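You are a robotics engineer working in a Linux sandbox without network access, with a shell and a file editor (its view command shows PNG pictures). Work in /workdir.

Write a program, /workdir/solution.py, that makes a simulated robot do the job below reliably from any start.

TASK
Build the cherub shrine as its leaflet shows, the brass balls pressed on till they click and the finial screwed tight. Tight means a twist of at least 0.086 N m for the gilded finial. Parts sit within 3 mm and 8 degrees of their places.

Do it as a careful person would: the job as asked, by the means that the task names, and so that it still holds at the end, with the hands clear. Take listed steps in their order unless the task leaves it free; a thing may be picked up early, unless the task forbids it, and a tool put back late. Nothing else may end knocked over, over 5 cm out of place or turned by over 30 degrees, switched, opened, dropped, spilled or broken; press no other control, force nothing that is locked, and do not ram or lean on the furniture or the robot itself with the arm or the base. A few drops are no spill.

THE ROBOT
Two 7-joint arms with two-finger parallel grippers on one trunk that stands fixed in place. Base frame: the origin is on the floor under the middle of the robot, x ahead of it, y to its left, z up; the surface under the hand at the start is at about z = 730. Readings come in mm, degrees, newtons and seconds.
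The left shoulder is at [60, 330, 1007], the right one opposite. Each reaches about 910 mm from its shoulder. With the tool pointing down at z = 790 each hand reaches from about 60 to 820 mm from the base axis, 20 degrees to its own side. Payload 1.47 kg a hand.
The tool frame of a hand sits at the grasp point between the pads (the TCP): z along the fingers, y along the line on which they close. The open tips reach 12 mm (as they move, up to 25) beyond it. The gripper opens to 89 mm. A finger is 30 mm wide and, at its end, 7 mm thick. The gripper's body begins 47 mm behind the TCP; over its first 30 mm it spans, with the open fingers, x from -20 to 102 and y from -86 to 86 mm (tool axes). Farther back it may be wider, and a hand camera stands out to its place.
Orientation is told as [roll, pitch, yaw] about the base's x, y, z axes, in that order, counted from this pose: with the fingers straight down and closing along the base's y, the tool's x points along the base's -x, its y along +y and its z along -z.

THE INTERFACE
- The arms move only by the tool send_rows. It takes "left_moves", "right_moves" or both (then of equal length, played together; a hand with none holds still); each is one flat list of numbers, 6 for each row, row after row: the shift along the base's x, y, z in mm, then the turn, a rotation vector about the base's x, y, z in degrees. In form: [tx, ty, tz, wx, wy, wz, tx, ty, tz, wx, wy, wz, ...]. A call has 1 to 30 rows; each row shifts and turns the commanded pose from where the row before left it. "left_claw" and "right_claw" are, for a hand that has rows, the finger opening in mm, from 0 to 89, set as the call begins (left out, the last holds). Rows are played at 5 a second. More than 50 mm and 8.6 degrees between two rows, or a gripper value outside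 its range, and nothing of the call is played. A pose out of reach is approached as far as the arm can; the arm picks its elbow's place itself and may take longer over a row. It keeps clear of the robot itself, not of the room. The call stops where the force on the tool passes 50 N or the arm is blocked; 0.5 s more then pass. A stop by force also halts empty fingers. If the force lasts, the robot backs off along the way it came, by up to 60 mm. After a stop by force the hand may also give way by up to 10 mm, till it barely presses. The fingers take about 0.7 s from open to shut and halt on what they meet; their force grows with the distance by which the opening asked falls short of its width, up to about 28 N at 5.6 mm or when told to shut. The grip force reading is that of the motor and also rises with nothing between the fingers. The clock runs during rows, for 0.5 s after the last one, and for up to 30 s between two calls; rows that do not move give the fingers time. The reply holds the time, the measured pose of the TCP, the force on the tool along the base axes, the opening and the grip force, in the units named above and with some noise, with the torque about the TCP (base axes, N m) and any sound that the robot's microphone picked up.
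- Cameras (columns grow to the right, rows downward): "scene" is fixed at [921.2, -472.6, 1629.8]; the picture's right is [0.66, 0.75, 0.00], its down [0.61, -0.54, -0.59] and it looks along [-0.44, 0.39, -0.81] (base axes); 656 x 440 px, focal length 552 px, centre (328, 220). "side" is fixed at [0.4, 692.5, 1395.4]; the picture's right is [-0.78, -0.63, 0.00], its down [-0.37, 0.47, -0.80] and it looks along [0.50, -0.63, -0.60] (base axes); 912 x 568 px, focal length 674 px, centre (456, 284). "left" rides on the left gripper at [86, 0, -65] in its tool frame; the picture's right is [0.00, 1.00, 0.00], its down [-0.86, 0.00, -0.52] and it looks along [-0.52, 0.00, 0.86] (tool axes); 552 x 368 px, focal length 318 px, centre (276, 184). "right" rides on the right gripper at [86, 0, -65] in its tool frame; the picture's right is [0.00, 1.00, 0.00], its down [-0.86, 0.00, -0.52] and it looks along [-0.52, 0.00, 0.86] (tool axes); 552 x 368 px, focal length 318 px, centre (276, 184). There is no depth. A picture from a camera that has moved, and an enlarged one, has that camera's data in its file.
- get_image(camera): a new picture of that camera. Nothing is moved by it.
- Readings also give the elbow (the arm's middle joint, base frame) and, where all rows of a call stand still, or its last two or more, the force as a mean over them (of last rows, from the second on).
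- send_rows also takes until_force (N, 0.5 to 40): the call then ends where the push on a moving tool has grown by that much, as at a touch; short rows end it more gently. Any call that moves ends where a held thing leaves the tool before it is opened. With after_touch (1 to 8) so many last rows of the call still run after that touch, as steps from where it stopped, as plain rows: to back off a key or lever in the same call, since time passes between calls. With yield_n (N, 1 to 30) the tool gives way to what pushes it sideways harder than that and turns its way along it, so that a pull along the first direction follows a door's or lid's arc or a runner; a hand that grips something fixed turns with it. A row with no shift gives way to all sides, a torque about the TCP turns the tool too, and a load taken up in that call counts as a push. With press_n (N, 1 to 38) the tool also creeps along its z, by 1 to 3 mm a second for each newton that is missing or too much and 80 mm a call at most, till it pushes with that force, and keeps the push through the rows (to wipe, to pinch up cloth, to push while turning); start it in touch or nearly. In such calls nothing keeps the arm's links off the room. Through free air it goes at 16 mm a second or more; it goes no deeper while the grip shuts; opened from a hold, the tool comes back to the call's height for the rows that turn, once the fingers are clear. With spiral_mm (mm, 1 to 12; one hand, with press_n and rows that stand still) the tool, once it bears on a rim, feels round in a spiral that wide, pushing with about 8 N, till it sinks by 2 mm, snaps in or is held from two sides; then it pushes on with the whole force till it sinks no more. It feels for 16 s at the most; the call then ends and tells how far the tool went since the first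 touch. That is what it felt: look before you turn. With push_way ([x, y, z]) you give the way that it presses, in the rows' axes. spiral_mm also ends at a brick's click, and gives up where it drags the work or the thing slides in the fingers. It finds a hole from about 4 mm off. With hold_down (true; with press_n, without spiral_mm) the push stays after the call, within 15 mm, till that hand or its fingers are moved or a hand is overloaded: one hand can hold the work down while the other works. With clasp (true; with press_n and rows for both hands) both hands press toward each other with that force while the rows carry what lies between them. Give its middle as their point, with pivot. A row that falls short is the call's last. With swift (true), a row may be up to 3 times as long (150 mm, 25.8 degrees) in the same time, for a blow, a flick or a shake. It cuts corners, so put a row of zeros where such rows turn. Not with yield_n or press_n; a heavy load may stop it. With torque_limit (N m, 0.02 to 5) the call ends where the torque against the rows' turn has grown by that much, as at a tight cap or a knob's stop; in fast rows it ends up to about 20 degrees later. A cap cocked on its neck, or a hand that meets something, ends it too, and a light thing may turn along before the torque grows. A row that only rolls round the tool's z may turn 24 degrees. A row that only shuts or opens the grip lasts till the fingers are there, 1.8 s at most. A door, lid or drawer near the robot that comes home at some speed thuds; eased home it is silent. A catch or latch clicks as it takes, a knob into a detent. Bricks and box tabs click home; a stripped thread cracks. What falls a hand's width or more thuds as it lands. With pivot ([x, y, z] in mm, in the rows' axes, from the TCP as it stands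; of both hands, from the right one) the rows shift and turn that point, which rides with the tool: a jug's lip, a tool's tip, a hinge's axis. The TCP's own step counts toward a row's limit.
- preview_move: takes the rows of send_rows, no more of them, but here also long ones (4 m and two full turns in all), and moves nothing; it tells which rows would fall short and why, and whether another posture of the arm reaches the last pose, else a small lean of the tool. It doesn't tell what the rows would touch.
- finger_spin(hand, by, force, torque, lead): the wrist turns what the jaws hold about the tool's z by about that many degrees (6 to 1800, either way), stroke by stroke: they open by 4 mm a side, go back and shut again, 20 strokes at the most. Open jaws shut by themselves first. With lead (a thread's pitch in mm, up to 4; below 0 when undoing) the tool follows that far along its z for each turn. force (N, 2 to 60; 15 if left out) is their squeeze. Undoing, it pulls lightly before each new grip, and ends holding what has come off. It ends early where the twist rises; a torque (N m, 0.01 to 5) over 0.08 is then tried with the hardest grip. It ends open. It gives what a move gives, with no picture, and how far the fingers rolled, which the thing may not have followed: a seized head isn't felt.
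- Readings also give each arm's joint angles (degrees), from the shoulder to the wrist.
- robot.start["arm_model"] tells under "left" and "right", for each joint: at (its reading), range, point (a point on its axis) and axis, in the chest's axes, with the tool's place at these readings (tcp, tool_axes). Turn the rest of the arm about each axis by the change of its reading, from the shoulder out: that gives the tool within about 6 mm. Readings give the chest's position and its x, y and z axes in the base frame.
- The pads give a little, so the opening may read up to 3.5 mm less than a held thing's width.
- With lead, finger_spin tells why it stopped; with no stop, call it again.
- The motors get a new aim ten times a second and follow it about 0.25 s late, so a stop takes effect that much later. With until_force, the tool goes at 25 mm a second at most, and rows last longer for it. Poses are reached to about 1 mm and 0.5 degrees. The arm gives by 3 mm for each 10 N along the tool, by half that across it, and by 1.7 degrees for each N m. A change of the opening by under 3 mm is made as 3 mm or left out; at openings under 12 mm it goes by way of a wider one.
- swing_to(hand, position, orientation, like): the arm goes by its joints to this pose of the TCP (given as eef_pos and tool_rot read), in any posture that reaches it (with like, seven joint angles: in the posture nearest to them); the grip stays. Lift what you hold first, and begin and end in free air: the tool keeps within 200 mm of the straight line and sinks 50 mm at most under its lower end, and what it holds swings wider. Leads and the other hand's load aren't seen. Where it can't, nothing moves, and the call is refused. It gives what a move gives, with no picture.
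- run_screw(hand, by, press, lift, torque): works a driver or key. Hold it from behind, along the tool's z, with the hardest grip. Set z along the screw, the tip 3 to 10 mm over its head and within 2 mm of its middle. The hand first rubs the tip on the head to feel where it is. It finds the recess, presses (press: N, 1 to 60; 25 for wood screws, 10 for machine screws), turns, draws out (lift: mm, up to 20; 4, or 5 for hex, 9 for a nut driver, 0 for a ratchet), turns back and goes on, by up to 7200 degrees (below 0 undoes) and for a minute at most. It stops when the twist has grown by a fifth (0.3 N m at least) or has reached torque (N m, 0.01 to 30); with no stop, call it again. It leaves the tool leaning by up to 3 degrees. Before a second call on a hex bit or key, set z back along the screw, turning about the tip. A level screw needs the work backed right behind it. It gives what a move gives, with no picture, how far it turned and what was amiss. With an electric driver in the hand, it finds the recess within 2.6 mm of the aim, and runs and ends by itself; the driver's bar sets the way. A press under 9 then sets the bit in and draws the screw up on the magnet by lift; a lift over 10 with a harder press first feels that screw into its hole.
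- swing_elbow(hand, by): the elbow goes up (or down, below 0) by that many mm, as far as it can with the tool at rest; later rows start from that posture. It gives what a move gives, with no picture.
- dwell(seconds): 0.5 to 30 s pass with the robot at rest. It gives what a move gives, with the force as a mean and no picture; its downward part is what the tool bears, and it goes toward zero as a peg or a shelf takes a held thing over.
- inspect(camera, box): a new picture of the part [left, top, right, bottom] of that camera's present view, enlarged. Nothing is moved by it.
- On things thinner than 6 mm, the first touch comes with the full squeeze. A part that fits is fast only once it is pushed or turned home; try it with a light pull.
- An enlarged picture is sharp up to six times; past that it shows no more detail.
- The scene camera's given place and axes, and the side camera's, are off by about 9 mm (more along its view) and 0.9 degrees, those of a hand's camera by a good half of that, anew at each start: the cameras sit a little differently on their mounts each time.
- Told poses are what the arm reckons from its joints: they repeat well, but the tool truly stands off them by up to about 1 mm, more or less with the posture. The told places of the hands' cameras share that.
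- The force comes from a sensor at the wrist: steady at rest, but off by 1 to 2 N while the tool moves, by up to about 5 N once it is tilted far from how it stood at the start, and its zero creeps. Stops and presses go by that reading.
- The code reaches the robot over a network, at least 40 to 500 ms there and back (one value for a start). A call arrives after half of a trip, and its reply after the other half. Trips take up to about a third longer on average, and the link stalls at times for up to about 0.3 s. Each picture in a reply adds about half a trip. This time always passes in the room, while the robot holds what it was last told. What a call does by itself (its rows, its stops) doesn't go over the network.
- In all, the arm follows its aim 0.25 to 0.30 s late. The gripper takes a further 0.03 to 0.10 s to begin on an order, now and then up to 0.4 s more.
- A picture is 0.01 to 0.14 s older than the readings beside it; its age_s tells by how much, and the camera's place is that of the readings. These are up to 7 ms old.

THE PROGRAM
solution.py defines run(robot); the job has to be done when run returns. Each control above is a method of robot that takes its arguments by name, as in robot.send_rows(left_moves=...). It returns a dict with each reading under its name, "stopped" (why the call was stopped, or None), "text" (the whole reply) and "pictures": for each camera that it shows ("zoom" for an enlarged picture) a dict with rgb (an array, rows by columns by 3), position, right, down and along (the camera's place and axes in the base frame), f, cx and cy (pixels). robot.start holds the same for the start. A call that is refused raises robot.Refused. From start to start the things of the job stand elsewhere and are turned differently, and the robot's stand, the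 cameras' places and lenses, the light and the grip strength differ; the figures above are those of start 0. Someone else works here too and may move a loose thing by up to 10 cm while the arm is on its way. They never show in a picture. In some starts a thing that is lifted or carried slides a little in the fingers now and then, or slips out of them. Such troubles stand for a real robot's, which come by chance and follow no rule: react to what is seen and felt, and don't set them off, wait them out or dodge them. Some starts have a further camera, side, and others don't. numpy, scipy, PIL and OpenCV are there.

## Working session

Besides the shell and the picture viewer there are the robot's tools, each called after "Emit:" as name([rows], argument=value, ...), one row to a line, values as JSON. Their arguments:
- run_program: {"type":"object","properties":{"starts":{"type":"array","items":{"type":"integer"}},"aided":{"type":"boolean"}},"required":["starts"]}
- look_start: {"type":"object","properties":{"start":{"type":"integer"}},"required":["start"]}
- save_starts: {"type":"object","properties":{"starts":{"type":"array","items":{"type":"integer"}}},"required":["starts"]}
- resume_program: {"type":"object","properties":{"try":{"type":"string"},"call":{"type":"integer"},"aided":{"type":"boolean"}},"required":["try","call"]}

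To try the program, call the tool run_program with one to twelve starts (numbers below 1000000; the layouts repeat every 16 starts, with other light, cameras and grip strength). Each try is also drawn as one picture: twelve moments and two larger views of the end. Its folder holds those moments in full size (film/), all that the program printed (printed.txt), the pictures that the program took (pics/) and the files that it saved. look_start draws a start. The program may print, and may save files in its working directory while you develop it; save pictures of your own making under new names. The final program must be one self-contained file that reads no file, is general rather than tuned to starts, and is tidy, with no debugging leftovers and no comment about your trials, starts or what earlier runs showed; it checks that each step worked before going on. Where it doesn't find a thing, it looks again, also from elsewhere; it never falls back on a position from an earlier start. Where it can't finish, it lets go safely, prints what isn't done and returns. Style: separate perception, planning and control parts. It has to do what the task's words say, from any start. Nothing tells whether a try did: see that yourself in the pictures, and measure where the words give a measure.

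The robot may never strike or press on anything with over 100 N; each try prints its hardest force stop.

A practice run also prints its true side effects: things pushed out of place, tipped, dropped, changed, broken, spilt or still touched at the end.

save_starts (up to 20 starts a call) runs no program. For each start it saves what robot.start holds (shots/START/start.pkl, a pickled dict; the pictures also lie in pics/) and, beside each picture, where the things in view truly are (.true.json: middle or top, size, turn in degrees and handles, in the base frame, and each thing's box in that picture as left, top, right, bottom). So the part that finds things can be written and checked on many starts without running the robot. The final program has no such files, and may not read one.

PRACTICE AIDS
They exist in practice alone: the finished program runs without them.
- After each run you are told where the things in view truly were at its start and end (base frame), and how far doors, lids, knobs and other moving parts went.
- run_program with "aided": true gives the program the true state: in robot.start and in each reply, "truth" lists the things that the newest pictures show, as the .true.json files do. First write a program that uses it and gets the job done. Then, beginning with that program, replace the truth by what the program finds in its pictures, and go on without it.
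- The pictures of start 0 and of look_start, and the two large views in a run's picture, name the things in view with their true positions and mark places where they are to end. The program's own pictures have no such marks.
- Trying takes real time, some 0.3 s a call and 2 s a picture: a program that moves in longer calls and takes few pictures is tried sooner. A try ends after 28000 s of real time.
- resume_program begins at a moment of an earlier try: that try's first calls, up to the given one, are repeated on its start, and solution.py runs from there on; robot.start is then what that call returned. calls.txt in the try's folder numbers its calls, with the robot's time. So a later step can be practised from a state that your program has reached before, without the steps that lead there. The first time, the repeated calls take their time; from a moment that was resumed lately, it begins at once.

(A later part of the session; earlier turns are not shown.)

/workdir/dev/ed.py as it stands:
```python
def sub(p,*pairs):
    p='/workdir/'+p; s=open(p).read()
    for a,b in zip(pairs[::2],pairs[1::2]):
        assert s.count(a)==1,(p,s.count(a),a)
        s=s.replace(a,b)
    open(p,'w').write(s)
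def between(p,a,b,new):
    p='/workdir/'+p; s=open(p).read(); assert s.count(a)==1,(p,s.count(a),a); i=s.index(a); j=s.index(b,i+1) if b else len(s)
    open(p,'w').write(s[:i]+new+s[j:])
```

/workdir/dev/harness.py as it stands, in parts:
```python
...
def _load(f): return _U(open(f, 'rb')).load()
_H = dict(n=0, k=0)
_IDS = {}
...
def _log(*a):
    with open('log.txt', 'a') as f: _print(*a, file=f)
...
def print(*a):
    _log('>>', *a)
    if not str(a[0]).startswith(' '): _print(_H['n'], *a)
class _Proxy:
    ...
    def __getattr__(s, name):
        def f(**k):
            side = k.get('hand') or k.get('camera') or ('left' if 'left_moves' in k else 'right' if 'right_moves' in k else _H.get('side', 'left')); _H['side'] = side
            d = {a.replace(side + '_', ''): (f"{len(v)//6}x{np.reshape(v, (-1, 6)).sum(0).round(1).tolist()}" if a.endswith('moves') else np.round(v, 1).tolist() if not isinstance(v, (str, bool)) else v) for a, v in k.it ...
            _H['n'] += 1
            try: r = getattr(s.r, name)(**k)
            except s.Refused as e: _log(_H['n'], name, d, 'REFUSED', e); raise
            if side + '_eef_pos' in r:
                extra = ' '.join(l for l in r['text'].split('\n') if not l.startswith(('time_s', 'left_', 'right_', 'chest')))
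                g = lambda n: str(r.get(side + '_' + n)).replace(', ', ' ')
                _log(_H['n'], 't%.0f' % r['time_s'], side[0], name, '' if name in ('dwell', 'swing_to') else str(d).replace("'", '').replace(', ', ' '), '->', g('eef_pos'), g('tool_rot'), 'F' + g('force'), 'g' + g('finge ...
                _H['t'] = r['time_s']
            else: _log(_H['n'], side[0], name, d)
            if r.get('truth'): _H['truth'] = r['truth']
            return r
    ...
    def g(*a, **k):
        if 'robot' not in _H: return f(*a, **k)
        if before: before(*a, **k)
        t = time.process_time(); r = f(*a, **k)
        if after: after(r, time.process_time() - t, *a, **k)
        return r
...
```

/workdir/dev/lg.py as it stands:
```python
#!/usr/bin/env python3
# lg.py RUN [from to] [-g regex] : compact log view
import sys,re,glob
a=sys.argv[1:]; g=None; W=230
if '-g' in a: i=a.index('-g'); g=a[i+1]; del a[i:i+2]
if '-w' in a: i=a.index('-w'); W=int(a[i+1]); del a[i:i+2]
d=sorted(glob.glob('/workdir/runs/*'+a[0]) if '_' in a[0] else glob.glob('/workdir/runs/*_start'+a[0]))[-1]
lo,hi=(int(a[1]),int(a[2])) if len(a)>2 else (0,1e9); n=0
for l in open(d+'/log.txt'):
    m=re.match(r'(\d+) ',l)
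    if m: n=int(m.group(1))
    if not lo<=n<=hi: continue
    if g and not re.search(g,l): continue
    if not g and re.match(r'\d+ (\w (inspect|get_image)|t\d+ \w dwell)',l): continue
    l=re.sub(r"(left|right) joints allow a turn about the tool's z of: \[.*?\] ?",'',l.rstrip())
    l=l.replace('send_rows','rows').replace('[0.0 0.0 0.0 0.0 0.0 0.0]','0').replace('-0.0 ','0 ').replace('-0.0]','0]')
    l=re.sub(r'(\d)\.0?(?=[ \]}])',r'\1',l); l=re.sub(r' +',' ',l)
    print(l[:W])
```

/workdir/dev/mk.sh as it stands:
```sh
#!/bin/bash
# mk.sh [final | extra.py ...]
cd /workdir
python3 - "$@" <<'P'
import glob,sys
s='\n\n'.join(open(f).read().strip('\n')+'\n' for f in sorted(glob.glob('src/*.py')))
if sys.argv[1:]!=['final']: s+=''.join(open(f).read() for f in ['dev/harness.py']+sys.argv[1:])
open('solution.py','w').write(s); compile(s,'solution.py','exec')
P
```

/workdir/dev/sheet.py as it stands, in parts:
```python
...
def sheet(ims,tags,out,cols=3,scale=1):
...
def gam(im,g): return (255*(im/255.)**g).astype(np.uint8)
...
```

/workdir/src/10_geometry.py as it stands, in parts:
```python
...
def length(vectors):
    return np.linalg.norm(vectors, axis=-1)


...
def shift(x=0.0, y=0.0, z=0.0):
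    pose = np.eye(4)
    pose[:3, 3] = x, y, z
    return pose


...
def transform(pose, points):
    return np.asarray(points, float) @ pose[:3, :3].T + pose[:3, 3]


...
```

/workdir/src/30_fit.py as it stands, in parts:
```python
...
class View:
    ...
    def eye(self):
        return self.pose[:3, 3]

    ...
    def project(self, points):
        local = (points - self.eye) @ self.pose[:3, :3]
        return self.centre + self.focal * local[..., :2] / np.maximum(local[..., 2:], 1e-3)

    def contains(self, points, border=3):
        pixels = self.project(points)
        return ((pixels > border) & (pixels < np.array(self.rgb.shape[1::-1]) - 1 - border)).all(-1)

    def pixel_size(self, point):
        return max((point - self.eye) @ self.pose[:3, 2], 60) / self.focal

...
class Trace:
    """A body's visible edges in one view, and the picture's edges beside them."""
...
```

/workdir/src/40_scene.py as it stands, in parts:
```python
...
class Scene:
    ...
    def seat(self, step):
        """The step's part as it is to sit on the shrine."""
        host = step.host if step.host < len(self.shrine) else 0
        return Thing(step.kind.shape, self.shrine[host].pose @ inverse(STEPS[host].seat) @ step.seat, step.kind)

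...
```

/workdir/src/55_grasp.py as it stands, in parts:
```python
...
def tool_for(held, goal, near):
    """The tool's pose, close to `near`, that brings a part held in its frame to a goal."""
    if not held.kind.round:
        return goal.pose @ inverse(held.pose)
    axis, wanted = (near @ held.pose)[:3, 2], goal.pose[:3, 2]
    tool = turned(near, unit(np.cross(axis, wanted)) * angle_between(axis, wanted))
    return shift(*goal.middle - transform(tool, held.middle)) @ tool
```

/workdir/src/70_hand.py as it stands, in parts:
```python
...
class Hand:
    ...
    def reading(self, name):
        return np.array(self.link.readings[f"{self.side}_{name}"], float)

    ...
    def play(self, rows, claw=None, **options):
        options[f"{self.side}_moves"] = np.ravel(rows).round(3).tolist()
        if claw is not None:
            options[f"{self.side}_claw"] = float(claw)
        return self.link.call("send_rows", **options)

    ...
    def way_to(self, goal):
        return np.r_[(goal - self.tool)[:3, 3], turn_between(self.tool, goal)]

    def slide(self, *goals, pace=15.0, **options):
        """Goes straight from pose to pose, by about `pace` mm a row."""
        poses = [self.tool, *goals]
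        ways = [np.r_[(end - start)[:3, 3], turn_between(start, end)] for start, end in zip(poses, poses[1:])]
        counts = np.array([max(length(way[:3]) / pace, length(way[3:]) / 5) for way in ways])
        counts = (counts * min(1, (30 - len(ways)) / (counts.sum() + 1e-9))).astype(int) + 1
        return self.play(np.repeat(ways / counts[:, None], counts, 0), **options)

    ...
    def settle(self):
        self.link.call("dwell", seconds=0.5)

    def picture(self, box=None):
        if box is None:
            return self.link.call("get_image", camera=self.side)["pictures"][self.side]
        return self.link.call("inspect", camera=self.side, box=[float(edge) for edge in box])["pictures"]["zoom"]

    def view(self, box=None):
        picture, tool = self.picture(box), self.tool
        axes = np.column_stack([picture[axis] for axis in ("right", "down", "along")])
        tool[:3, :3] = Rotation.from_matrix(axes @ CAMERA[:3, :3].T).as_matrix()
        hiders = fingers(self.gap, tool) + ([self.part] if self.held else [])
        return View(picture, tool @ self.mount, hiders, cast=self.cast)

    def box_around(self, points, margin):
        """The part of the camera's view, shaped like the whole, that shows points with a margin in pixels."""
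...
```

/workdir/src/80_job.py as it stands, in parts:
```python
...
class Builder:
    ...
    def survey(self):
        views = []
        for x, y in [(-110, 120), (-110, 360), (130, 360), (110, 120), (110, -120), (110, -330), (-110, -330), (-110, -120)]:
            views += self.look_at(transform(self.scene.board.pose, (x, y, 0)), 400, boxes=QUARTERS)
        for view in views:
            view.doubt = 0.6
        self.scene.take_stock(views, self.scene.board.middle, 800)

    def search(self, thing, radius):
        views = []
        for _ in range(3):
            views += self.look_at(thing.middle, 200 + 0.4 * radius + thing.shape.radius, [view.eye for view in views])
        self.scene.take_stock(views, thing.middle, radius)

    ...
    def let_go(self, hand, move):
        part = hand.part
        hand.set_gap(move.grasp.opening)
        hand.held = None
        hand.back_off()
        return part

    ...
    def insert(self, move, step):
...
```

View /workdir/runs/008_start1/film.png

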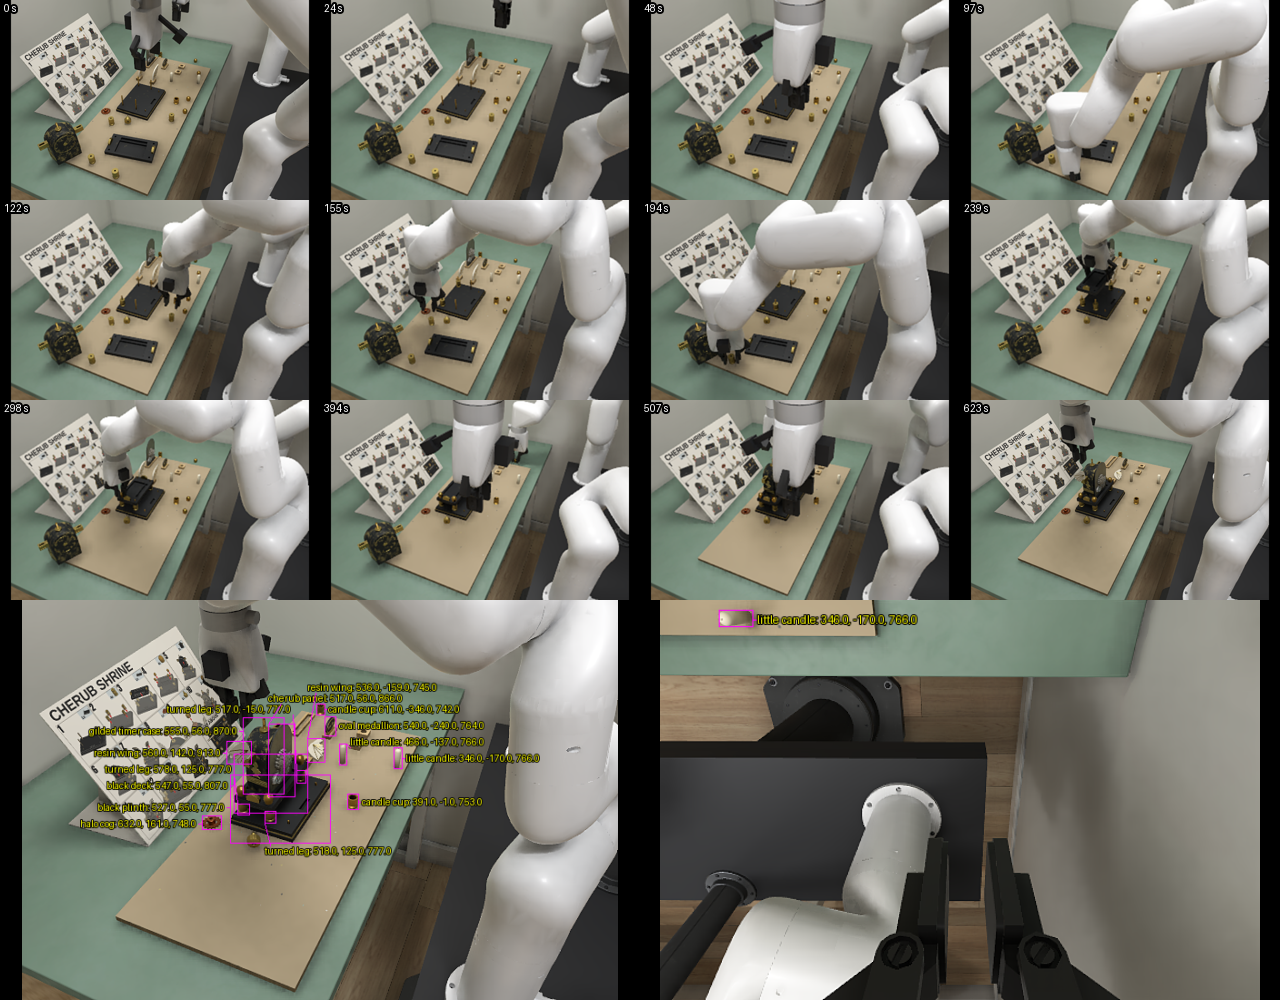

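```bash
cd /workdir; dev/lg.py 008_start1 140 324 -g 'FIT' -w 130; cat dev/sheet.py
```

```text
 FIT 0146_021_pick_deck sup 0.84 ext 1212 moved [ 0.95 -0.88 0.44 -0 0 -0.1 ]
 FIT 0154_022_check_shrine_plinth sup 0.73 ext 888 moved [-0.43 0.38 -0.02 -0 -0 0.01]
 FIT 0154_023_check_hold_deck sup 0.66 ext 628 moved [ 0.02 0.12 -0.21 0.1 -0.3 0.1 ]
 FIT 0157_024_check_hold_deck sup 0.67 ext 636 moved [ 0.02 0.04 -0.12 0.28 -0.18 0.07]
 FIT 0157_025_check_shrine_plinth sup 0.73 ext 1153 moved [ 0.12 -0.06 0.03 -0 0 0.05]
 FIT 0165_026_pick_ball sup 0.80 ext 52 moved [ 0.14 -0.11 0.19 0 -0 0.98]
 FIT 0173_027_check_shrine_plinth sup 0.82 ext 1085 moved [-0.75 -0.61 -0.11 0 0 0.07]
 FIT 0173_028_check_hold_ball sup 0.49 ext 50 moved [-0.11 0.04 -0.54 -0.26 0.3 -0.01]
 FIT 0176_029_check_hold_ball sup 0.70 ext 51 moved [ 0.59 -0.07 -0.68 0.45 0.82 0.01]
 FIT 0176_030_check_shrine_plinth sup 0.81 ext 1127 moved [ 0.14 0.37 -0.24 -0 0 -0.01]
 FIT 0184_031_pick_ball sup 0.80 ext 55 moved [ 0.68 -1.33 0.01 -0 0 0.14]
 FIT 0192_032_check_shrine_plinth sup 0.52 ext 677 moved [ 3.28 -0.87 -0.03 0 -0 0.81]
 FIT 0192_033_check_hold_ball sup 0.63 ext 50 moved [ 0.01 0.01 0.5 0.2 -0.45 -0.02]
 FIT 0195_034_check_hold_ball sup 0.76 ext 51 moved [ 0.72 0.02 -0.88 0.02 1.2 -0.04]
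 FIT 0195_035_check_shrine_plinth sup 0.51 ext 717 moved [-0.15 0.36 0.23 0 0 -0.05]
 FIT 0202_036_pick_ball sup 0.79 ext 57 moved [ 1.26 -1.6 0.04 -0 -0 0.62]
 FIT 0209_037_check_shrine_plinth sup 0.80 ext 1016 moved [-0.67 0.45 -0.18 0 -0 -0.43]
 FIT 0209_038_check_hold_ball sup 0.57 ext 51 moved [-0.04 -0.02 -0.04 0.14 0.48 0.01]
 FIT 0212_039_check_hold_ball sup 0.70 ext 51 moved [ 0.49 0.03 -0.62 0.03 0.95 0.02]
 FIT 0212_040_check_shrine_plinth sup 0.80 ext 1043 moved [ 0.05 -0 -0.16 0 -0 0.02]
 FIT 0222_041_pick_ball sup 0.76 ext 75 moved [ 1.3 -0.02 0.36 -0 -0 1.6 ]
 FIT 0230_042_check_shrine_plinth sup 0.78 ext 940 moved [ 3.86 1.28 -0.04 0 -0 -0.36]
 FIT 0230_043_check_hold_ball sup 0.60 ext 51 moved [-0.01 0.1 -0.02 -0.06 -0.1 -0.03]
 FIT 0233_044_check_hold_ball sup 0.69 ext 52 moved [ 0.65 -0.07 -0.75 0.22 1.25 -0 ]
 FIT 0233_045_check_shrine_plinth sup 0.77 ext 988 moved [ 0.08 -0.13 0.07 0 -0 -0 ]
 FIT 0243_046_pick_case sup 0.75 ext 787 moved [ 0.42 0.61 0.4 0 0 -0.09]
 FIT 0251_047_check_shrine_plinth sup 0.81 ext 462 moved [-1.49 4.01 -0.02 0 -0 0.04]
 FIT 0251_048_check_shrine_deck sup 0.66 ext 236 moved [ 0.1 0.16 0.25 0 0 -0.12]
 FIT 0251_049_check_hold_case sup 0.59 ext 578 moved [ 0.12 -0.5 -0.53 0.37 -0.26 0.18]
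 FIT 0254_050_check_hold_case sup 0.54 ext 578 moved [ 0.04 -0.07 -0.23 0.03 -0.16 0.06]
 FIT 0254_051_check_shrine_deck sup 0.66 ext 425 moved [ 0.04 -0.06 0.46 0 0 -0 ]
 FIT 0264_052_pick_panel sup 0.54 ext 253 moved [ 0.98 2.18 -0.04 0 -0 -0.08]
 FIT 0273_053_check_shrine_plinth sup 0.56 ext 519 moved [-0.64 -1.48 0.01 -0 -0 -0.45]
 FIT 0273_054_check_shrine_deck sup 0.50 ext 468 moved [-0.81 0.91 0.13 0 0 0.26]
 FIT 0273_055_check_hold_panel sup 0.54 ext 175 moved [-0.22 -0.05 0.06 0.44 -1.64 0.04]
 FIT 0276_056_check_hold_panel sup 0.56 ext 177 moved [-0.72 -0.09 0.12 -0.16 0.06 0.22]
 FIT 0276_057_check_shrine_deck sup 0.46 ext 712 moved [ 0.32 -0.35 0.11 0 -0 0.1 ]
 FIT 0287_058_pick_wing sup 0.63 ext 98 moved [-1.02 -4.26 0.25 -0 -0 -0.57]
 FIT 0295_059_check_shrine_plinth sup 0.84 ext 1369 moved [-1.48 1.95 0.01 -0 -0 0.17]
 FIT 0295_060_check_shrine_case sup 0.57 ext 488 moved [-0.41 -2 0.14 0 0 -0.46]
 FIT 0295_061_check_hold_wing sup 0.55 ext 73 moved [-0.33 -0.05 -1.06 0.18 -0.48 -0.08]
 FIT 0298_062_check_hold_wing sup 0.66 ext 74 moved [ 0.18 -0 -0.62 0.1 -0.58 -0.01]
 FIT 0298_063_check_shrine_case sup 0.61 ext 776 moved [-0.13 -0.27 -0.17 0 0 0.08]
 FIT 0308_064_pick_wing sup 0.60 ext 277 moved [-0.63 1.42 0.44 0 -0 0.79]
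 FIT 0317_065_check_shrine_plinth sup 0.82 ext 242 moved [-0.89 -0.99 -0.01 -0 -0 0.04]
 FIT 0317_066_check_shrine_case sup 0.61 ext 426 moved [ 0.28 1.66 -0.16 0 0 -0.06]
 FIT 0317_067_check_hold_wing sup 0.58 ext 75 moved [ 0.23 0.08 -0.19 0.1 -1.68 0.09]
 FIT 0320_068_check_hold_wing sup 0.58 ext 75 moved [ 0.09 0.09 -0.51 -0.02 0.36 -0.24]
 FIT 0320_069_check_shrine_case sup 0.58 ext 555 moved [ 0.14 0.65 -0.4 -0 0 -0.17]
import pickle,sys,re,numpy as np,cv2
def sheet(ims,tags,out,cols=3,scale=1):
    h=max(i.shape[0] for i in ims); w=max(i.shape[1] for i in ims)
    rows=(len(ims)+cols-1)//cols
    M=np.zeros((rows*h,cols*w,3),np.uint8)
    for k,(im,t) in enumerate(zip(ims,tags)):
        im=np.ascontiguousarray(im).copy()
        if im.ndim==2: im=cv2.cvtColor(im,cv2.COLOR_GRAY2RGB)
        cv2.putText(im,str(t),(3,14),0,0.5,(0,0,0),3); cv2.putText(im,str(t),(3,14),0,0.5,(255,255,0),1)
        M[(k//cols)*h:(k//cols)*h+im.shape[0],(k%cols)*w:(k%cols)*w+im.shape[1]]=im
    if scale!=1: M=cv2.resize(M,None,fx=scale,fy=scale,interpolation=cv2.INTER_AREA if scale<1 else cv2.INTER_CUBIC)
    cv2.imwrite(out,M[...,::-1])
def gam(im,g): return (255*(im/255.)**g).astype(np.uint8)
if __name__=='__main__':
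    P=pickle.load(open(sys.argv[1]+'/data.pkl','rb'))
    P=[p for p in P if re.match(sys.argv[2],p['tag'])]
    a=sys.argv[3:]+[None]*3
    sheet([gam(p['rgb'][::-1,::-1],float(a[2] or 1)) for p in P],[p['tag'] for p in P],'/tmp/s.png',int(a[0] or 3),float(a[1] or 1))
```

```bash
cd /workdir; cat > dev/fs.py <<'E'
#!/usr/bin/env python3
# fs.py RUN regex [cols] [scale] : sheet of fit overlays -> /tmp/s.png
import sys,re,glob,cv2,os
sys.path.insert(0,'/workdir/dev')
from sheet import sheet
a=sys.argv[1:]+[None]*2
d=sorted(glob.glob('/workdir/runs/*'+a[0]) if '_' in a[0] else glob.glob('/workdir/runs/*_start'+a[0]))[-1]
F=[f for f in sorted(glob.glob(d+'/fits/*.png')) if re.search(a[1],os.path.basename(f))]
sheet([cv2.imread(f)[...,::-1] for f in F],[os.path.basename(f)[:-4] for f in F],'/tmp/s.png',int(a[2] or 4),float(a[3] or 1)); print(len(F))
E
chmod +x dev/fs.py; dev/fs.py 008_start1 '_0(4[6-9]|5[0-7])_' 4
```

```text
12
```

View /tmp/s.png

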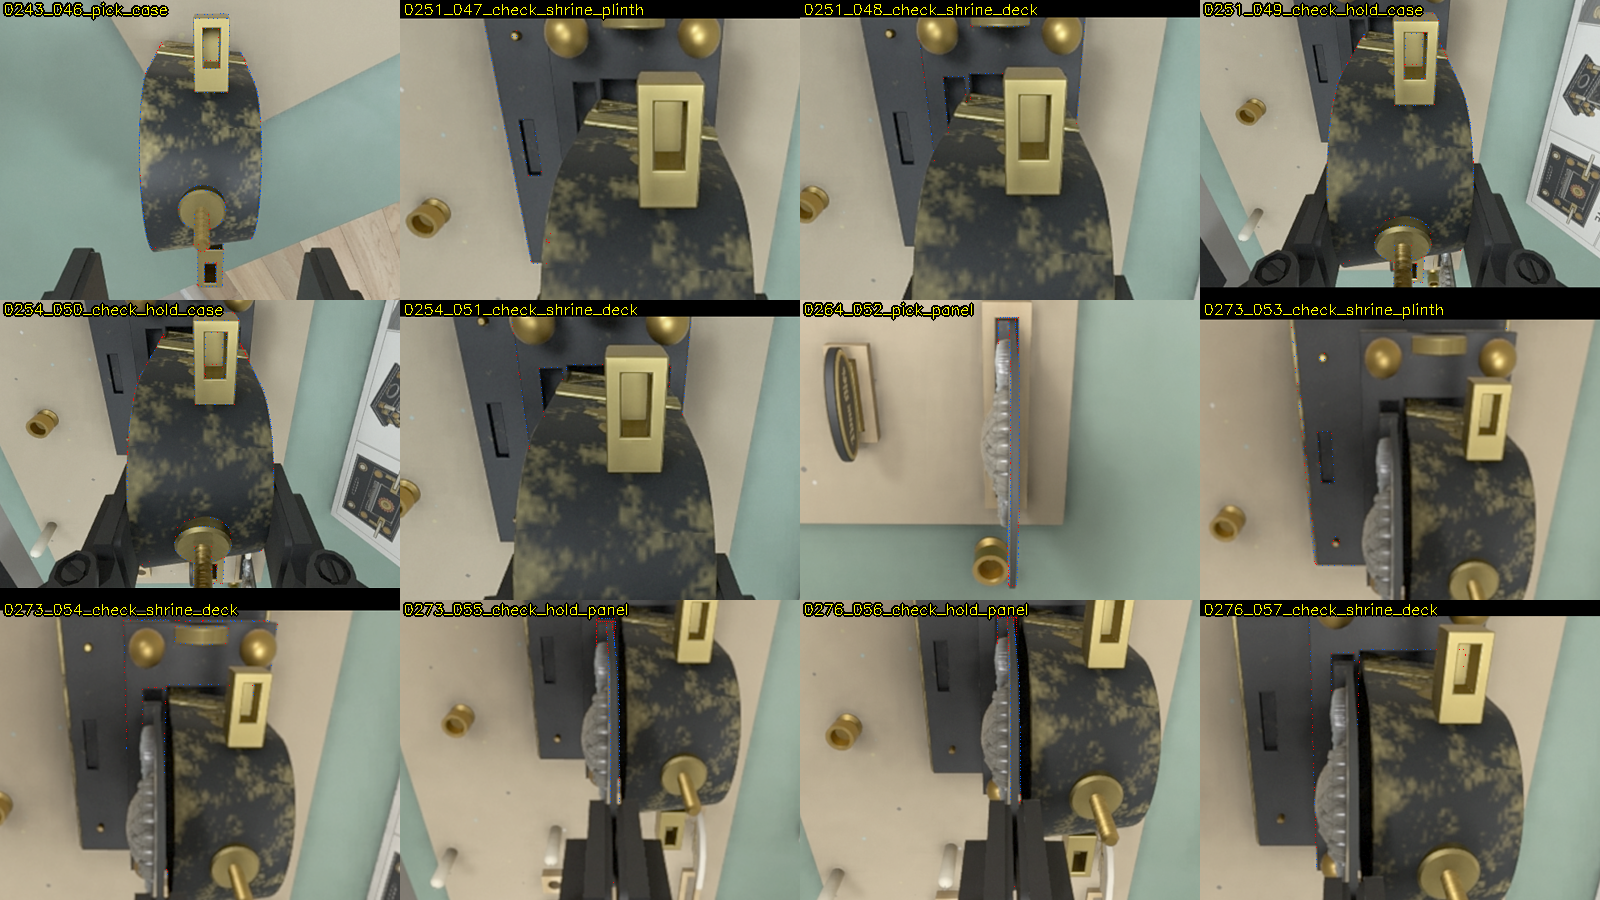

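```bash
cd /workdir; dev/fs.py 008_start1 '_0(5[89]|6[0-9])_' 4
```

```text
12
```

View /tmp/s.png

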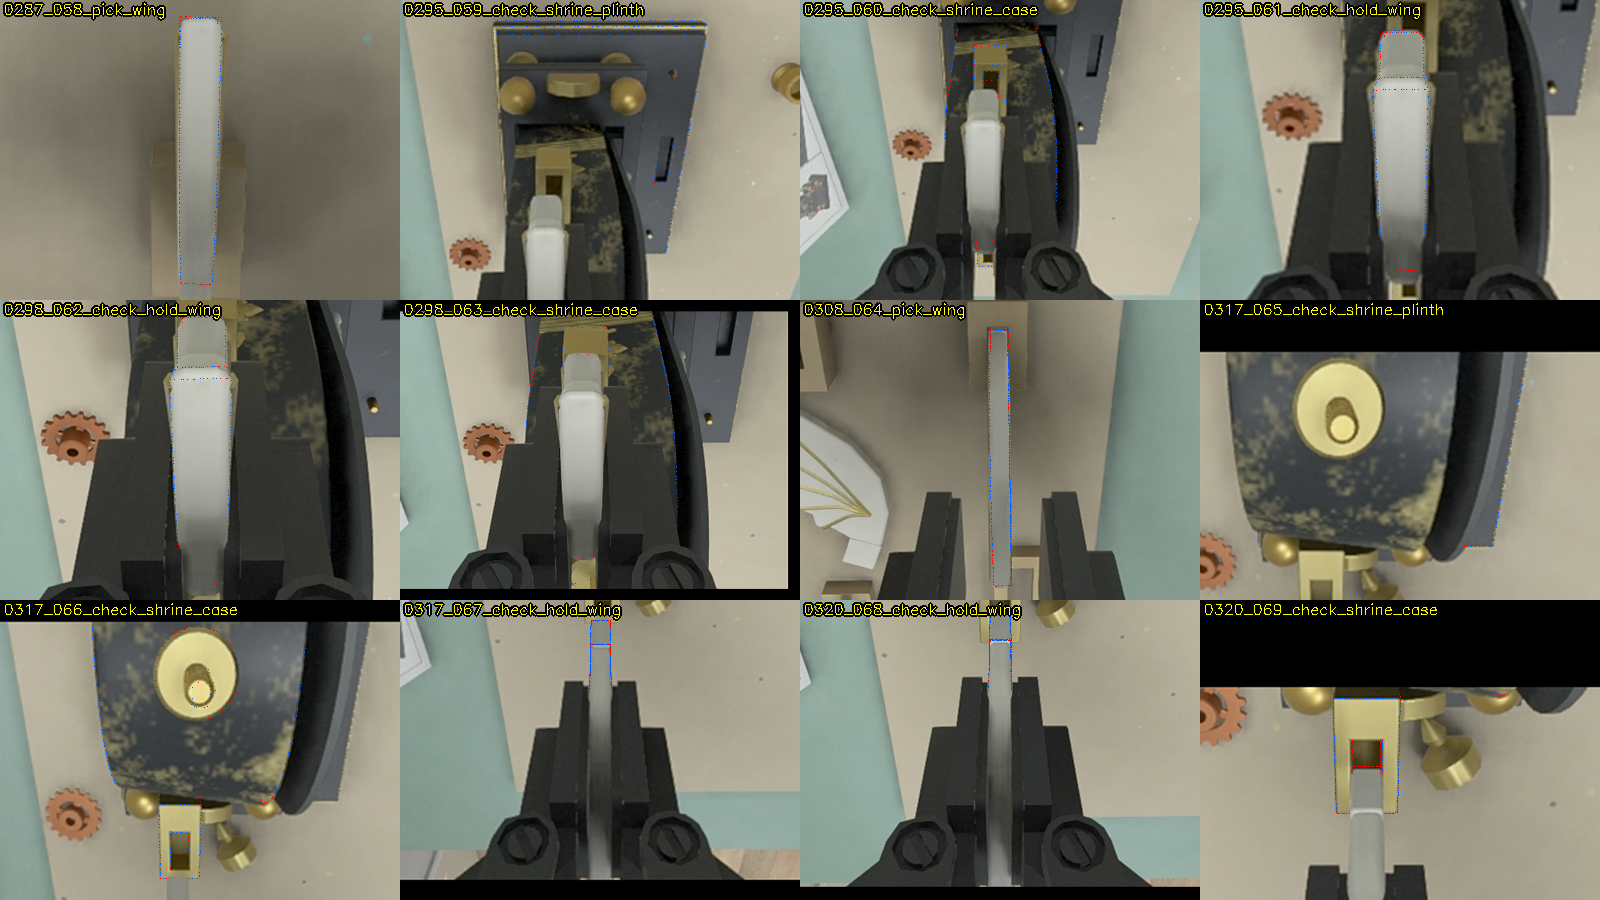

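```bash
cd /workdir/dev; ls ../runs/008_start1/pics | tail -32 | grep png | tr '\n' ' '; cat >> lib.py <<'E'
def rundir(a): return sorted(glob.glob('/workdir/runs/*'+a if '_' in str(a) else f'/workdir/runs/*_start{a}'))[-1]
def ldf(run,pat,sub='fits'): return ld(sorted(glob.glob(f'{rundir(run)}/{sub}/*{pat}*.pkl'))[0])
def zoom(view,point,mm,bodies=(),hiders=(),g=.5,size=500):
    """crop of about mm width round a 3D point, with the bodies' edges dotted"""
    c=view.project(np.array(point,float)); k=size/(mm/view.pixel_size(np.array(point,float))); o=size/2-k*c
    im=cv2.warpAffine(gam(view.rgb,g),np.c_[k*np.eye(2),o],(size,size),flags=cv2.INTER_CUBIC)
    for b,col in zip(bodies,[(255,0,0),(0,255,0),(0,90,255),(255,255,0)]*9):
        t=Trace(b,view,[h for h in (*hiders,*bodies) if h is not b],1500)
        for u in np.round(view.project(transform(b.pose,t.points))*k+o).astype(int):
            if 0<=u[0]<size and 0<=u[1]<size: im[u[1],u[0]]=col
    return im
def show(ims,cols=3,scale=1,tags=None): sheet(ims,tags or range(len(ims)),'/tmp/s.png',cols,scale)
E
cat > /tmp/x.py <<'E'
from lib import *
R='008_start1'
b,V,*_=ldf(R,'_050_'); ims=[zoom(V[0],transform(b.pose,(s*46,0,0)),80,[b]) for s in (1,-1) if V[0].contains(transform(b.pose,(s*46,0,0))) and transform(b.pose,(s*46,0,0))[0]>0]
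b,V,_,_,H=ldf(R,'_051_'); ims+=[zoom(V[1],transform(b.pose,(s*46,0,12)),110,[b],H) for s in (1,-1) if length(V[1].eye-transform(b.pose,(s*46,0,0)))<length(V[1].eye-transform(b.pose,(-s*46,0,0)))]
b,V,*_=ldf(R,'_056_'); ims+=[zoom(V[0],transform(b.pose,(s*46,0,0)),50,[b]) for s in (1,-1) if transform(b.pose,(s*46,0,0))[0]>0]
b,V,_,_,H=ldf(R,'_057_'); ims+=[zoom(V[1],transform(b.pose,(s*46,-26,12)),70,[b],H) for s in (1,-1) if length(V[1].eye-transform(b.pose,(s*46,0,0)))<length(V[1].eye-transform(b.pose,(-s*46,0,0)))]
b,V,_,_,H=ldf(R,'_059_'); ims+=[zoom(V[0],transform(b.pose,(46,10,62)),90,[],H,g=.4)]
im=cv2.imread(rundir(R)+'/film/11_623s.png')[...,::-1]; print(im.shape); h,w=im.shape[:2]; ims+=[cv2.resize(gam(im[int(h*.28):int(h*.28)+160,int(w*.33):int(w*.33)+160],.6),(500,500),interpolation=cv2.INTER_CUBIC)]
show(ims)
E
python3 - < /tmp/x.py
```

```text
248_zoom.png 259_zoom.png 268_right.png 271_zoom.png 282_zoom.png 291_left.png 294_zoom.png 305_zoom.png 314_right.png 318_zoom.png 330_zoom.png 338_left.png 341_zoom.png 353_zoom.png 362_left.png 365_zoom.png (400, 640, 3)
```

View /tmp/s.png

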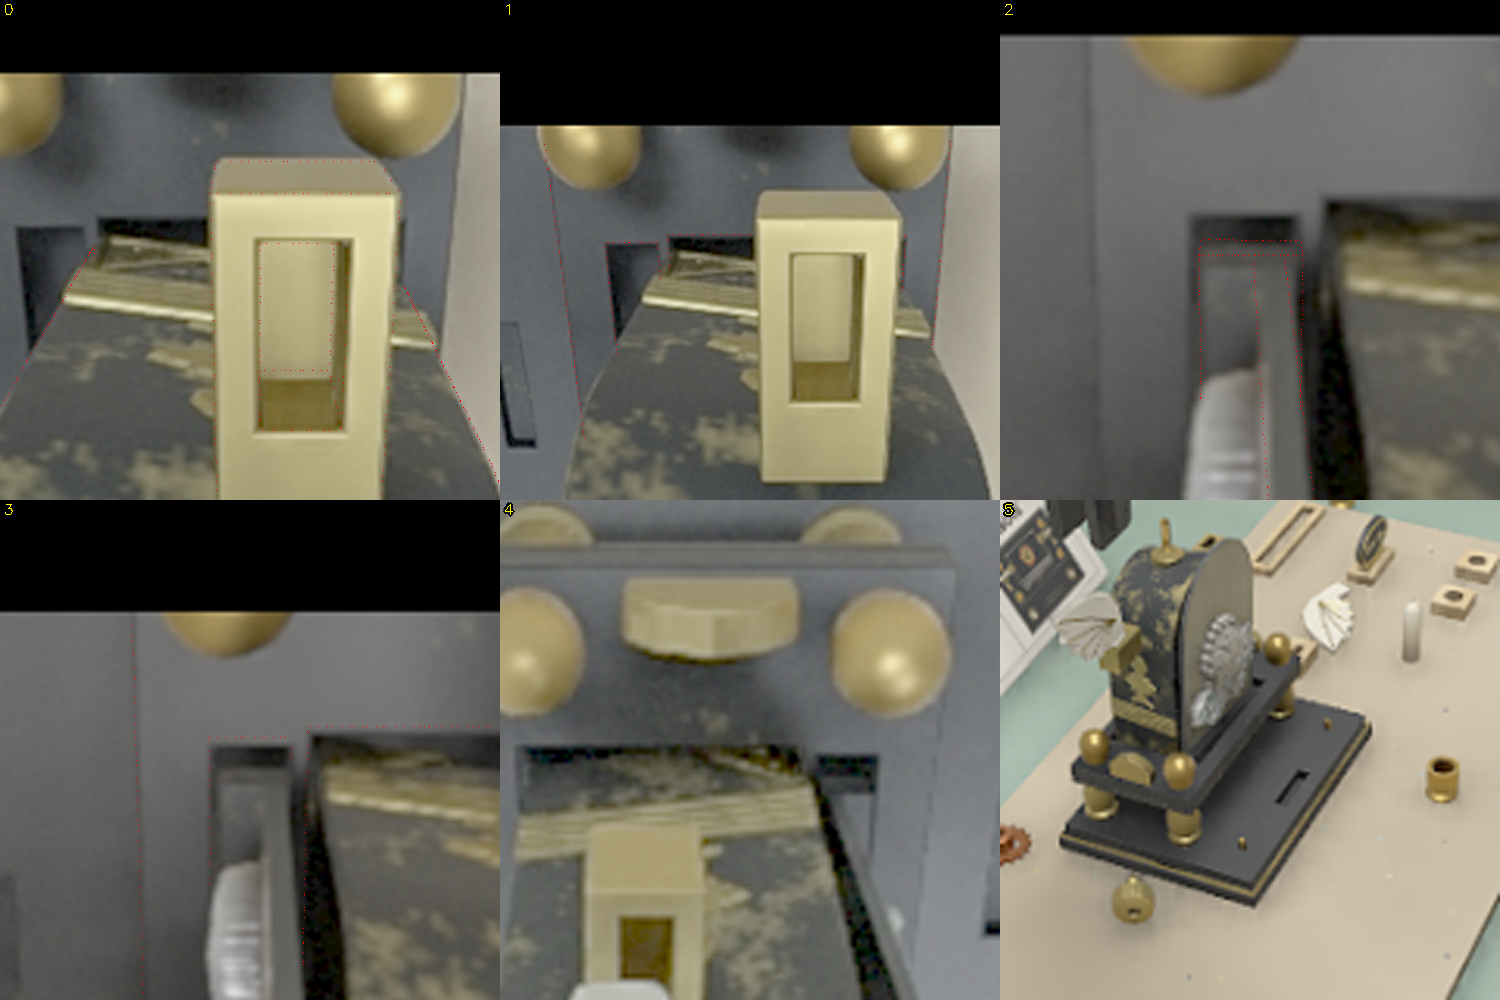

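```bash
cd /workdir/runs/008_start1; sed -n '1,3p;176,180p' calls.txt | cut -c1-150; tail -1 calls.txt | cut -c1-100; ls ck | tr '\n' ' '; echo; ../../dev/lg.py 008_start14 -g 'STOCK' -w 900;  ../../dev/lg.py 008_start14 | tail -22; ../../dev/lg.py 008_start8 | tail -22
```

```text
1 1.4 s swing_to
2 3.4 s swing_to
3 5.0 s send_rows
176 276.3 s inspect
177 278.1 s send_rows
178 281.0 s send_rows
179 298.4 s send_rows
180 300.2 s send_rows
324 623.1 s send_rows
0068_do.pkl 0068_stock.pkl 0077_aim.pkl 0084_insert.pkl 0087_do.pkl 0094_aim.pkl 0101_insert.pkl 0104_do.pkl 0112_aim.pkl 0119_insert.pkl 0122_do.pkl 0130_aim.pkl 0138_insert.pkl 0141_do.pkl 0150_aim.pkl 0158_insert.pkl 0161_do.pkl 0169_aim.pkl 0177_insert.pkl 0181_do.pkl 0188_aim.pkl 0196_insert.pkl 0199_do.pkl 0206_aim.pkl 0213_insert.pkl 0217_do.pkl 0226_aim.pkl 0234_insert.pkl 0238_do.pkl 0247_aim.pkl 0255_insert.pkl 0259_do.pkl 0268_aim.pkl 0277_insert.pkl 0281_do.pkl 0291_aim.pkl 0299_insert.pkl 0303_do.pkl 0312_aim.pkl 0321_insert.pkl 0324_do.pkl 
STOCK 18.7s {'ball': 1, 'timer case': -1, 'cog': -1} plinth [396, 18, 777] up1 s0.79; cherub panel [618, -250, 808] up1 s0.67; medallion [540, -240, 764] up1 s0.71; wing [540, -119, 774] up1 s0.63; wing [611, -121, 775] up1 s0.75; deck [514, 337, 757] up1 s0.72; candle [532, -179, 768] up1 s0.41; ball [417, -295, 751] up1 s0.82; ball [580, -125, 751] up1 s0.82; ball [556, -63, 751] up1 s0.81; ball [506, -258, 751] up1 s0.79; leg [338, 156, 757] up1 s0.68; cup [421, -338, 742] up-1 s0.68; finial [327, -161, 755] up0 s0.48; leg [564, 194, 757] up1 s0.65; candle [478, -360, 756] up1 s0.62; leg [355, 305, 757] up1 s0.62; cup [642, -34, 754] up1 s0.64; leg [427, 144, 757] up1 s0.61; ball [603, 395, 752] up0 s0.45
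 File "solution.py", line 1757, in g
 t = time.process_time(); r = f(*a, **k)
 ~^^^^^^^^^
 File "solution.py", line 1665, in do
 self.aim(move, step)
 ~~~~~~~~^^^^^^^^^^^^
 File "solution.py", line 1757, in g
 t = time.process_time(); r = f(*a, **k)
 ~^^^^^^^^^
 File "solution.py", line 1627, in aim
 self.go(hand, hand.beside(move.place, up=kind.engagement + LIFT))
 ~~~~~~~^^^^^^^^^^^^^^^^^^^^^^^^^^^^^^^^^^^^^^^^^^^^^^^^^^^^^^^^^^
 File "solution.py", line 1515, in go
 self.travel(hand, goal)
 ~~~~~~~~~~~^^^^^^^^^^^^
 File "solution.py", line 1505, in travel
 hand.swing(pose)
 ~~~~~~~~~~^^^^^^
 File "solution.py", line 1457, in swing
 raise Setback(f"the {self.side} arm fell short: {reply['stopped']}")
<run_path>.Setback: the left arm fell short: stopped (left hand): the held thing left the tool; the commanded pose is now the measured one

 File "solution.py", line 1681, in run
 builder.build()
 ~~~~~~~~~~~~~^^
 File "solution.py", line 1672, in build
 self.do(STEPS[len(self.scene.shrine)])
 ~~~~~~~^^^^^^^^^^^^^^^^^^^^^^^^^^^^^^^
 File "solution.py", line 1757, in g
 t = time.process_time(); r = f(*a, **k)
 ~^^^^^^^^^
 File "solution.py", line 1665, in do
 self.aim(move, step)
 ~~~~~~~~^^^^^^^^^^^^
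 File "solution.py", line 1757, in g
 t = time.process_time(); r = f(*a, **k)
 ~^^^^^^^^^
 File "solution.py", line 1629, in aim
 self.check_shrine([wide], 0, 3)
 ~~~~~~~~~~~~~~~~~^^^^^^^^^^^^^^
 File "solution.py", line 1595, in check_shrine
 raise Setback("the shrine isn't where it was")
<run_path>.Setback: the shrine isn't where it was
```

```bash
cd /workdir; sed -i "s/    if not lo<=n<=hi: continue/    if l.startswith('Traceback'): break\n    if not lo<=n<=hi: continue/" dev/lg.py; dev/lg.py 008_start14 | tail -9; dev/lg.py 008_start8 -g STOCK -w 80; dev/lg.py 008_start8 | tail -12; dev/fs.py 008_start8 'deck|01[5-9]._.*plinth' 3; cd dev; python3 - <<'E'
from lib import *
a=cv2.imread('/tmp/s.png')[...,::-1]
show([a[:,:400],a[:,400:800],cv2.resize(cv2.imread(rundir('008_start14')+'/film/'+sorted(os.listdir(rundir('008_start14')+'/film'))[-1])[...,::-1],(480,300))])
E
```

```text
89 t146 l swing_to -> [565 192.9 842.1] [0.2 0 119.9] F[0.2 0 -0.2] g14.9
91 t149 l rows {moves: 2x0 claw: 32} -> [564.5 193.8 842.2] [0.1 0.2 120] F[0.4 0 0.3] g32.1 
 FIT 0092_006_pick_leg sup 0.73 ext 202 moved [ 0.05 0.54 0.03 -0 -0 1.22]
93 t151 l rows {moves: 2x[-0.5 0.5 -20 0.2 0 0]} -> [563.5 194 822.1] [-0.1 -0.4 120] F[0.3 -0.3 0.3] g32.1 
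94 t154 l rows {until_force: 6 moves: 14x[0.5 0.3 -49.9 -0.4 -0.1 0]} -> [564.2 194.8 772.5] [0.1 0.1 120] F[0.1 0.1 0.3] g32.1 
95 t156 l rows {moves: 2x0 claw: 0} -> [564.3 194.8 772.8] [0.1 0.2 120] F[0.2 0.2 0.6] g20.8 
96 t158 l rows {moves: 7x[-0.3 -0.5 43.4 0.2 0 0]} -> [563.7 194.8 815.9] [0.1 0.1 120] F[0.4 -0.4 0] g20.8 
CK 96 aim leg
97 t160 l swing_to -> [474.7 96.7 865.5] [-0.6 0.3 131.5] F[-0.5 -1.6 1.1] g0 stopped (left hand): the held thing left the tool; the commanded pose is now the measured one
STOCK 19.0s {} plinth [472, 100, 777] up1 s0.80; cherub panel [567, -199, 808] u
147 t259 l swing_to -> [469.4 185.3 888.4] [3.8 -0.1 157.4] F[0.3 -0.4 0.8] g32.0
148 t262 l swing_to -> [423.9 315.1 829.7] [0.1 -7.8 -89.4] F[0.8 -0.3 1] g32.0
150 t265 l rows {moves: 2x0 claw: 89} -> [424 314.9 829.8] [0.1 -7.7 -89.5] F[0.9 -0.3 0.9] g88.7 
 FIT 0151_021_pick_deck sup 0.80 ext 898 moved [-0.32 -0.1 0.22 -0 -0 0.04]
152 t267 l rows {moves: 2x[-0.5 -3.1 -19.6 0.2 0.1 0.2]} -> [423.3 311.2 810.8] [-0.2 -7.4 -89] F[0.5 -0.5 1] g88.7 
153 t270 l rows {until_force: 6 moves: 15x[0.3 -5.9 -50.2 -0.1 -0.2 -0.2]} -> [424 306 760.9] [-0.2 -7.4 -89.5] F[0.4 -0.6 1.2] g88.7 
154 t272 l rows {moves: 2x0 claw: 0} -> [424.2 306.2 761] [-0.1 -7.4 -89.5] F[0.6 -0.4 4.4] g84 
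155 t274 l rows {moves: 7x[-0.6 -0.9 43.6 -0.1 -0.1 0.2]} -> [423.2 305.8 804.9] [0.2 -7.6 -89.2] F[0.8 -0.5 0] g84 
CK 155 aim deck
156 t276 l swing_to -> [407.7 224.7 873.4] [0.1 -7.4 -88.6] F[0.3 -0.4 0.1] g84.0
157 t278 l swing_to -> [490.6 85.1 860.9] [-0.2 -7.5 -88] F[0.7 -0.5 0.1] g84.0
 FIT 0159_022_check_shrine_plinth sup 0.00 ext 0 moved [0 0 0 0 0 0]
2
```

View /tmp/s.png

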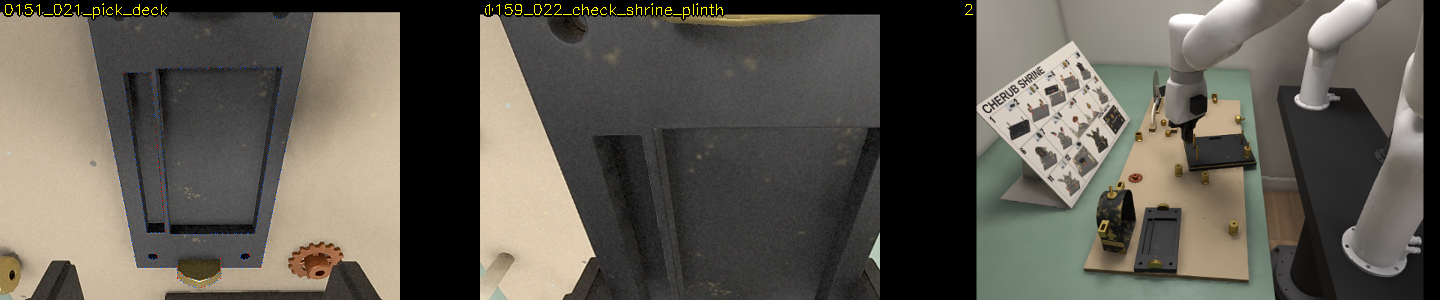

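```bash
cd /workdir
python3 - <<'E'
import sys; sys.path.insert(0,'/workdir/dev')
from ed import *
sub('dev/harness.py',"_log(_H['n'], 't%.0f' % r['time_s'],","_log(_H['n'], 't%.0f/%.0f' % (r['time_s'], time.time() - _H['t0']),","_H = dict(n=0, k=0)","_H = dict(n=0, k=0, t0=time.time())",
"if not l.startswith(('time_s', 'left_', 'right_', 'chest')))","if not l.startswith(('time_s', 'left_', 'right_', 'chest', 'left joints', 'right joints'))).replace('the force on the tool changed by as much as was asked', 'TOUCH').split('; the commanded pose')[0] + ' '.join(f' {a}={r[a]}' for a in r if 'sound' in a or 'heard' in a)",
"'g' + g('finger_gap'), extra)","'g' + g('finger_gap'), 'T' + g('wrist_torque') if r.get('stopped') or 'press_n' in k else '', extra)")
sub('dev/lg.py',r"t\d+ \w dwell",r"t[\d/]+ \w dwell")
E
cat > /tmp/e5.py <<'E'

def _resume(robot):
    b, move, step = _load('/workdir/runs/008_start1/ck/0177_insert.pkl')
    hand = b.hands[move.arm]; start = hand.tool; rng = np.random.default_rng(0)
    def bob(w): return [w / 2 + (0, 0, 3, 0, 0, 0), w / 2 - (0, 0, 2, 0, 0, 0), np.array([0, 0, -1., 0, 0, 0])]
    def dither(w):
        p = np.array([(0, 0), (2, 2), (-1.4, -1.4), (.7, .7), (0, 0)]); r = np.c_[np.diff(p, axis=0), np.zeros((4, 4))]; r[0] += w; return r
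    for name, f in dict(g1=lambda w: [w], g5=lambda w: [w * .5], pos=lambda w: [w * (.7, .7, .7, 0, 0, 0)], bob=lambda w: bob(.7 * w), dith=lambda w: dither(.7 * w)).items():
        for k in range(3):
            goal = shift(*rng.uniform(-3, 3, 2), 12 + 8 * (k % 2)) @ start
            hand.slide(goal, pace=3); out = [hand.way_to(goal)]
            for i in range(5):
                hand.play(f(hand.way_to(goal))); out.append(hand.way_to(goal))
            hand.settle(); out.append(hand.way_to(goal))
            print(name, ' '.join('%.1f,%.1f/%.1f' % (w[0], w[1], length(w[3:])) for w in out))
    hand.slide(start, pace=4); hand.slide(start)
    home = tool_for(hand.held, b.scene.seat(step), move.place)
    r = hand.play([[0, 0, -1, 0, 0, 0]] * 13, until_force=1.5); print('touch', hand.way_to(home))
    for i in range(8):
        r = hand.play([[0, 0, -1, 0, 0, 0]] * 2); print('press', hand.way_to(home)[:3], hand.reading('force'), [l for l in r['text'].split('\n') if not l.startswith(('time_s', 'left', 'right', 'chest'))])
        if hand.reading('force')[2] > 36: break
    print(list(r))
    b.let_go(hand, move); hand.picture(hand.box_around(b.scene.seat(step).corners, 20))
E
dev/mk.sh /tmp/e5.py
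```

```text
(no output)
```

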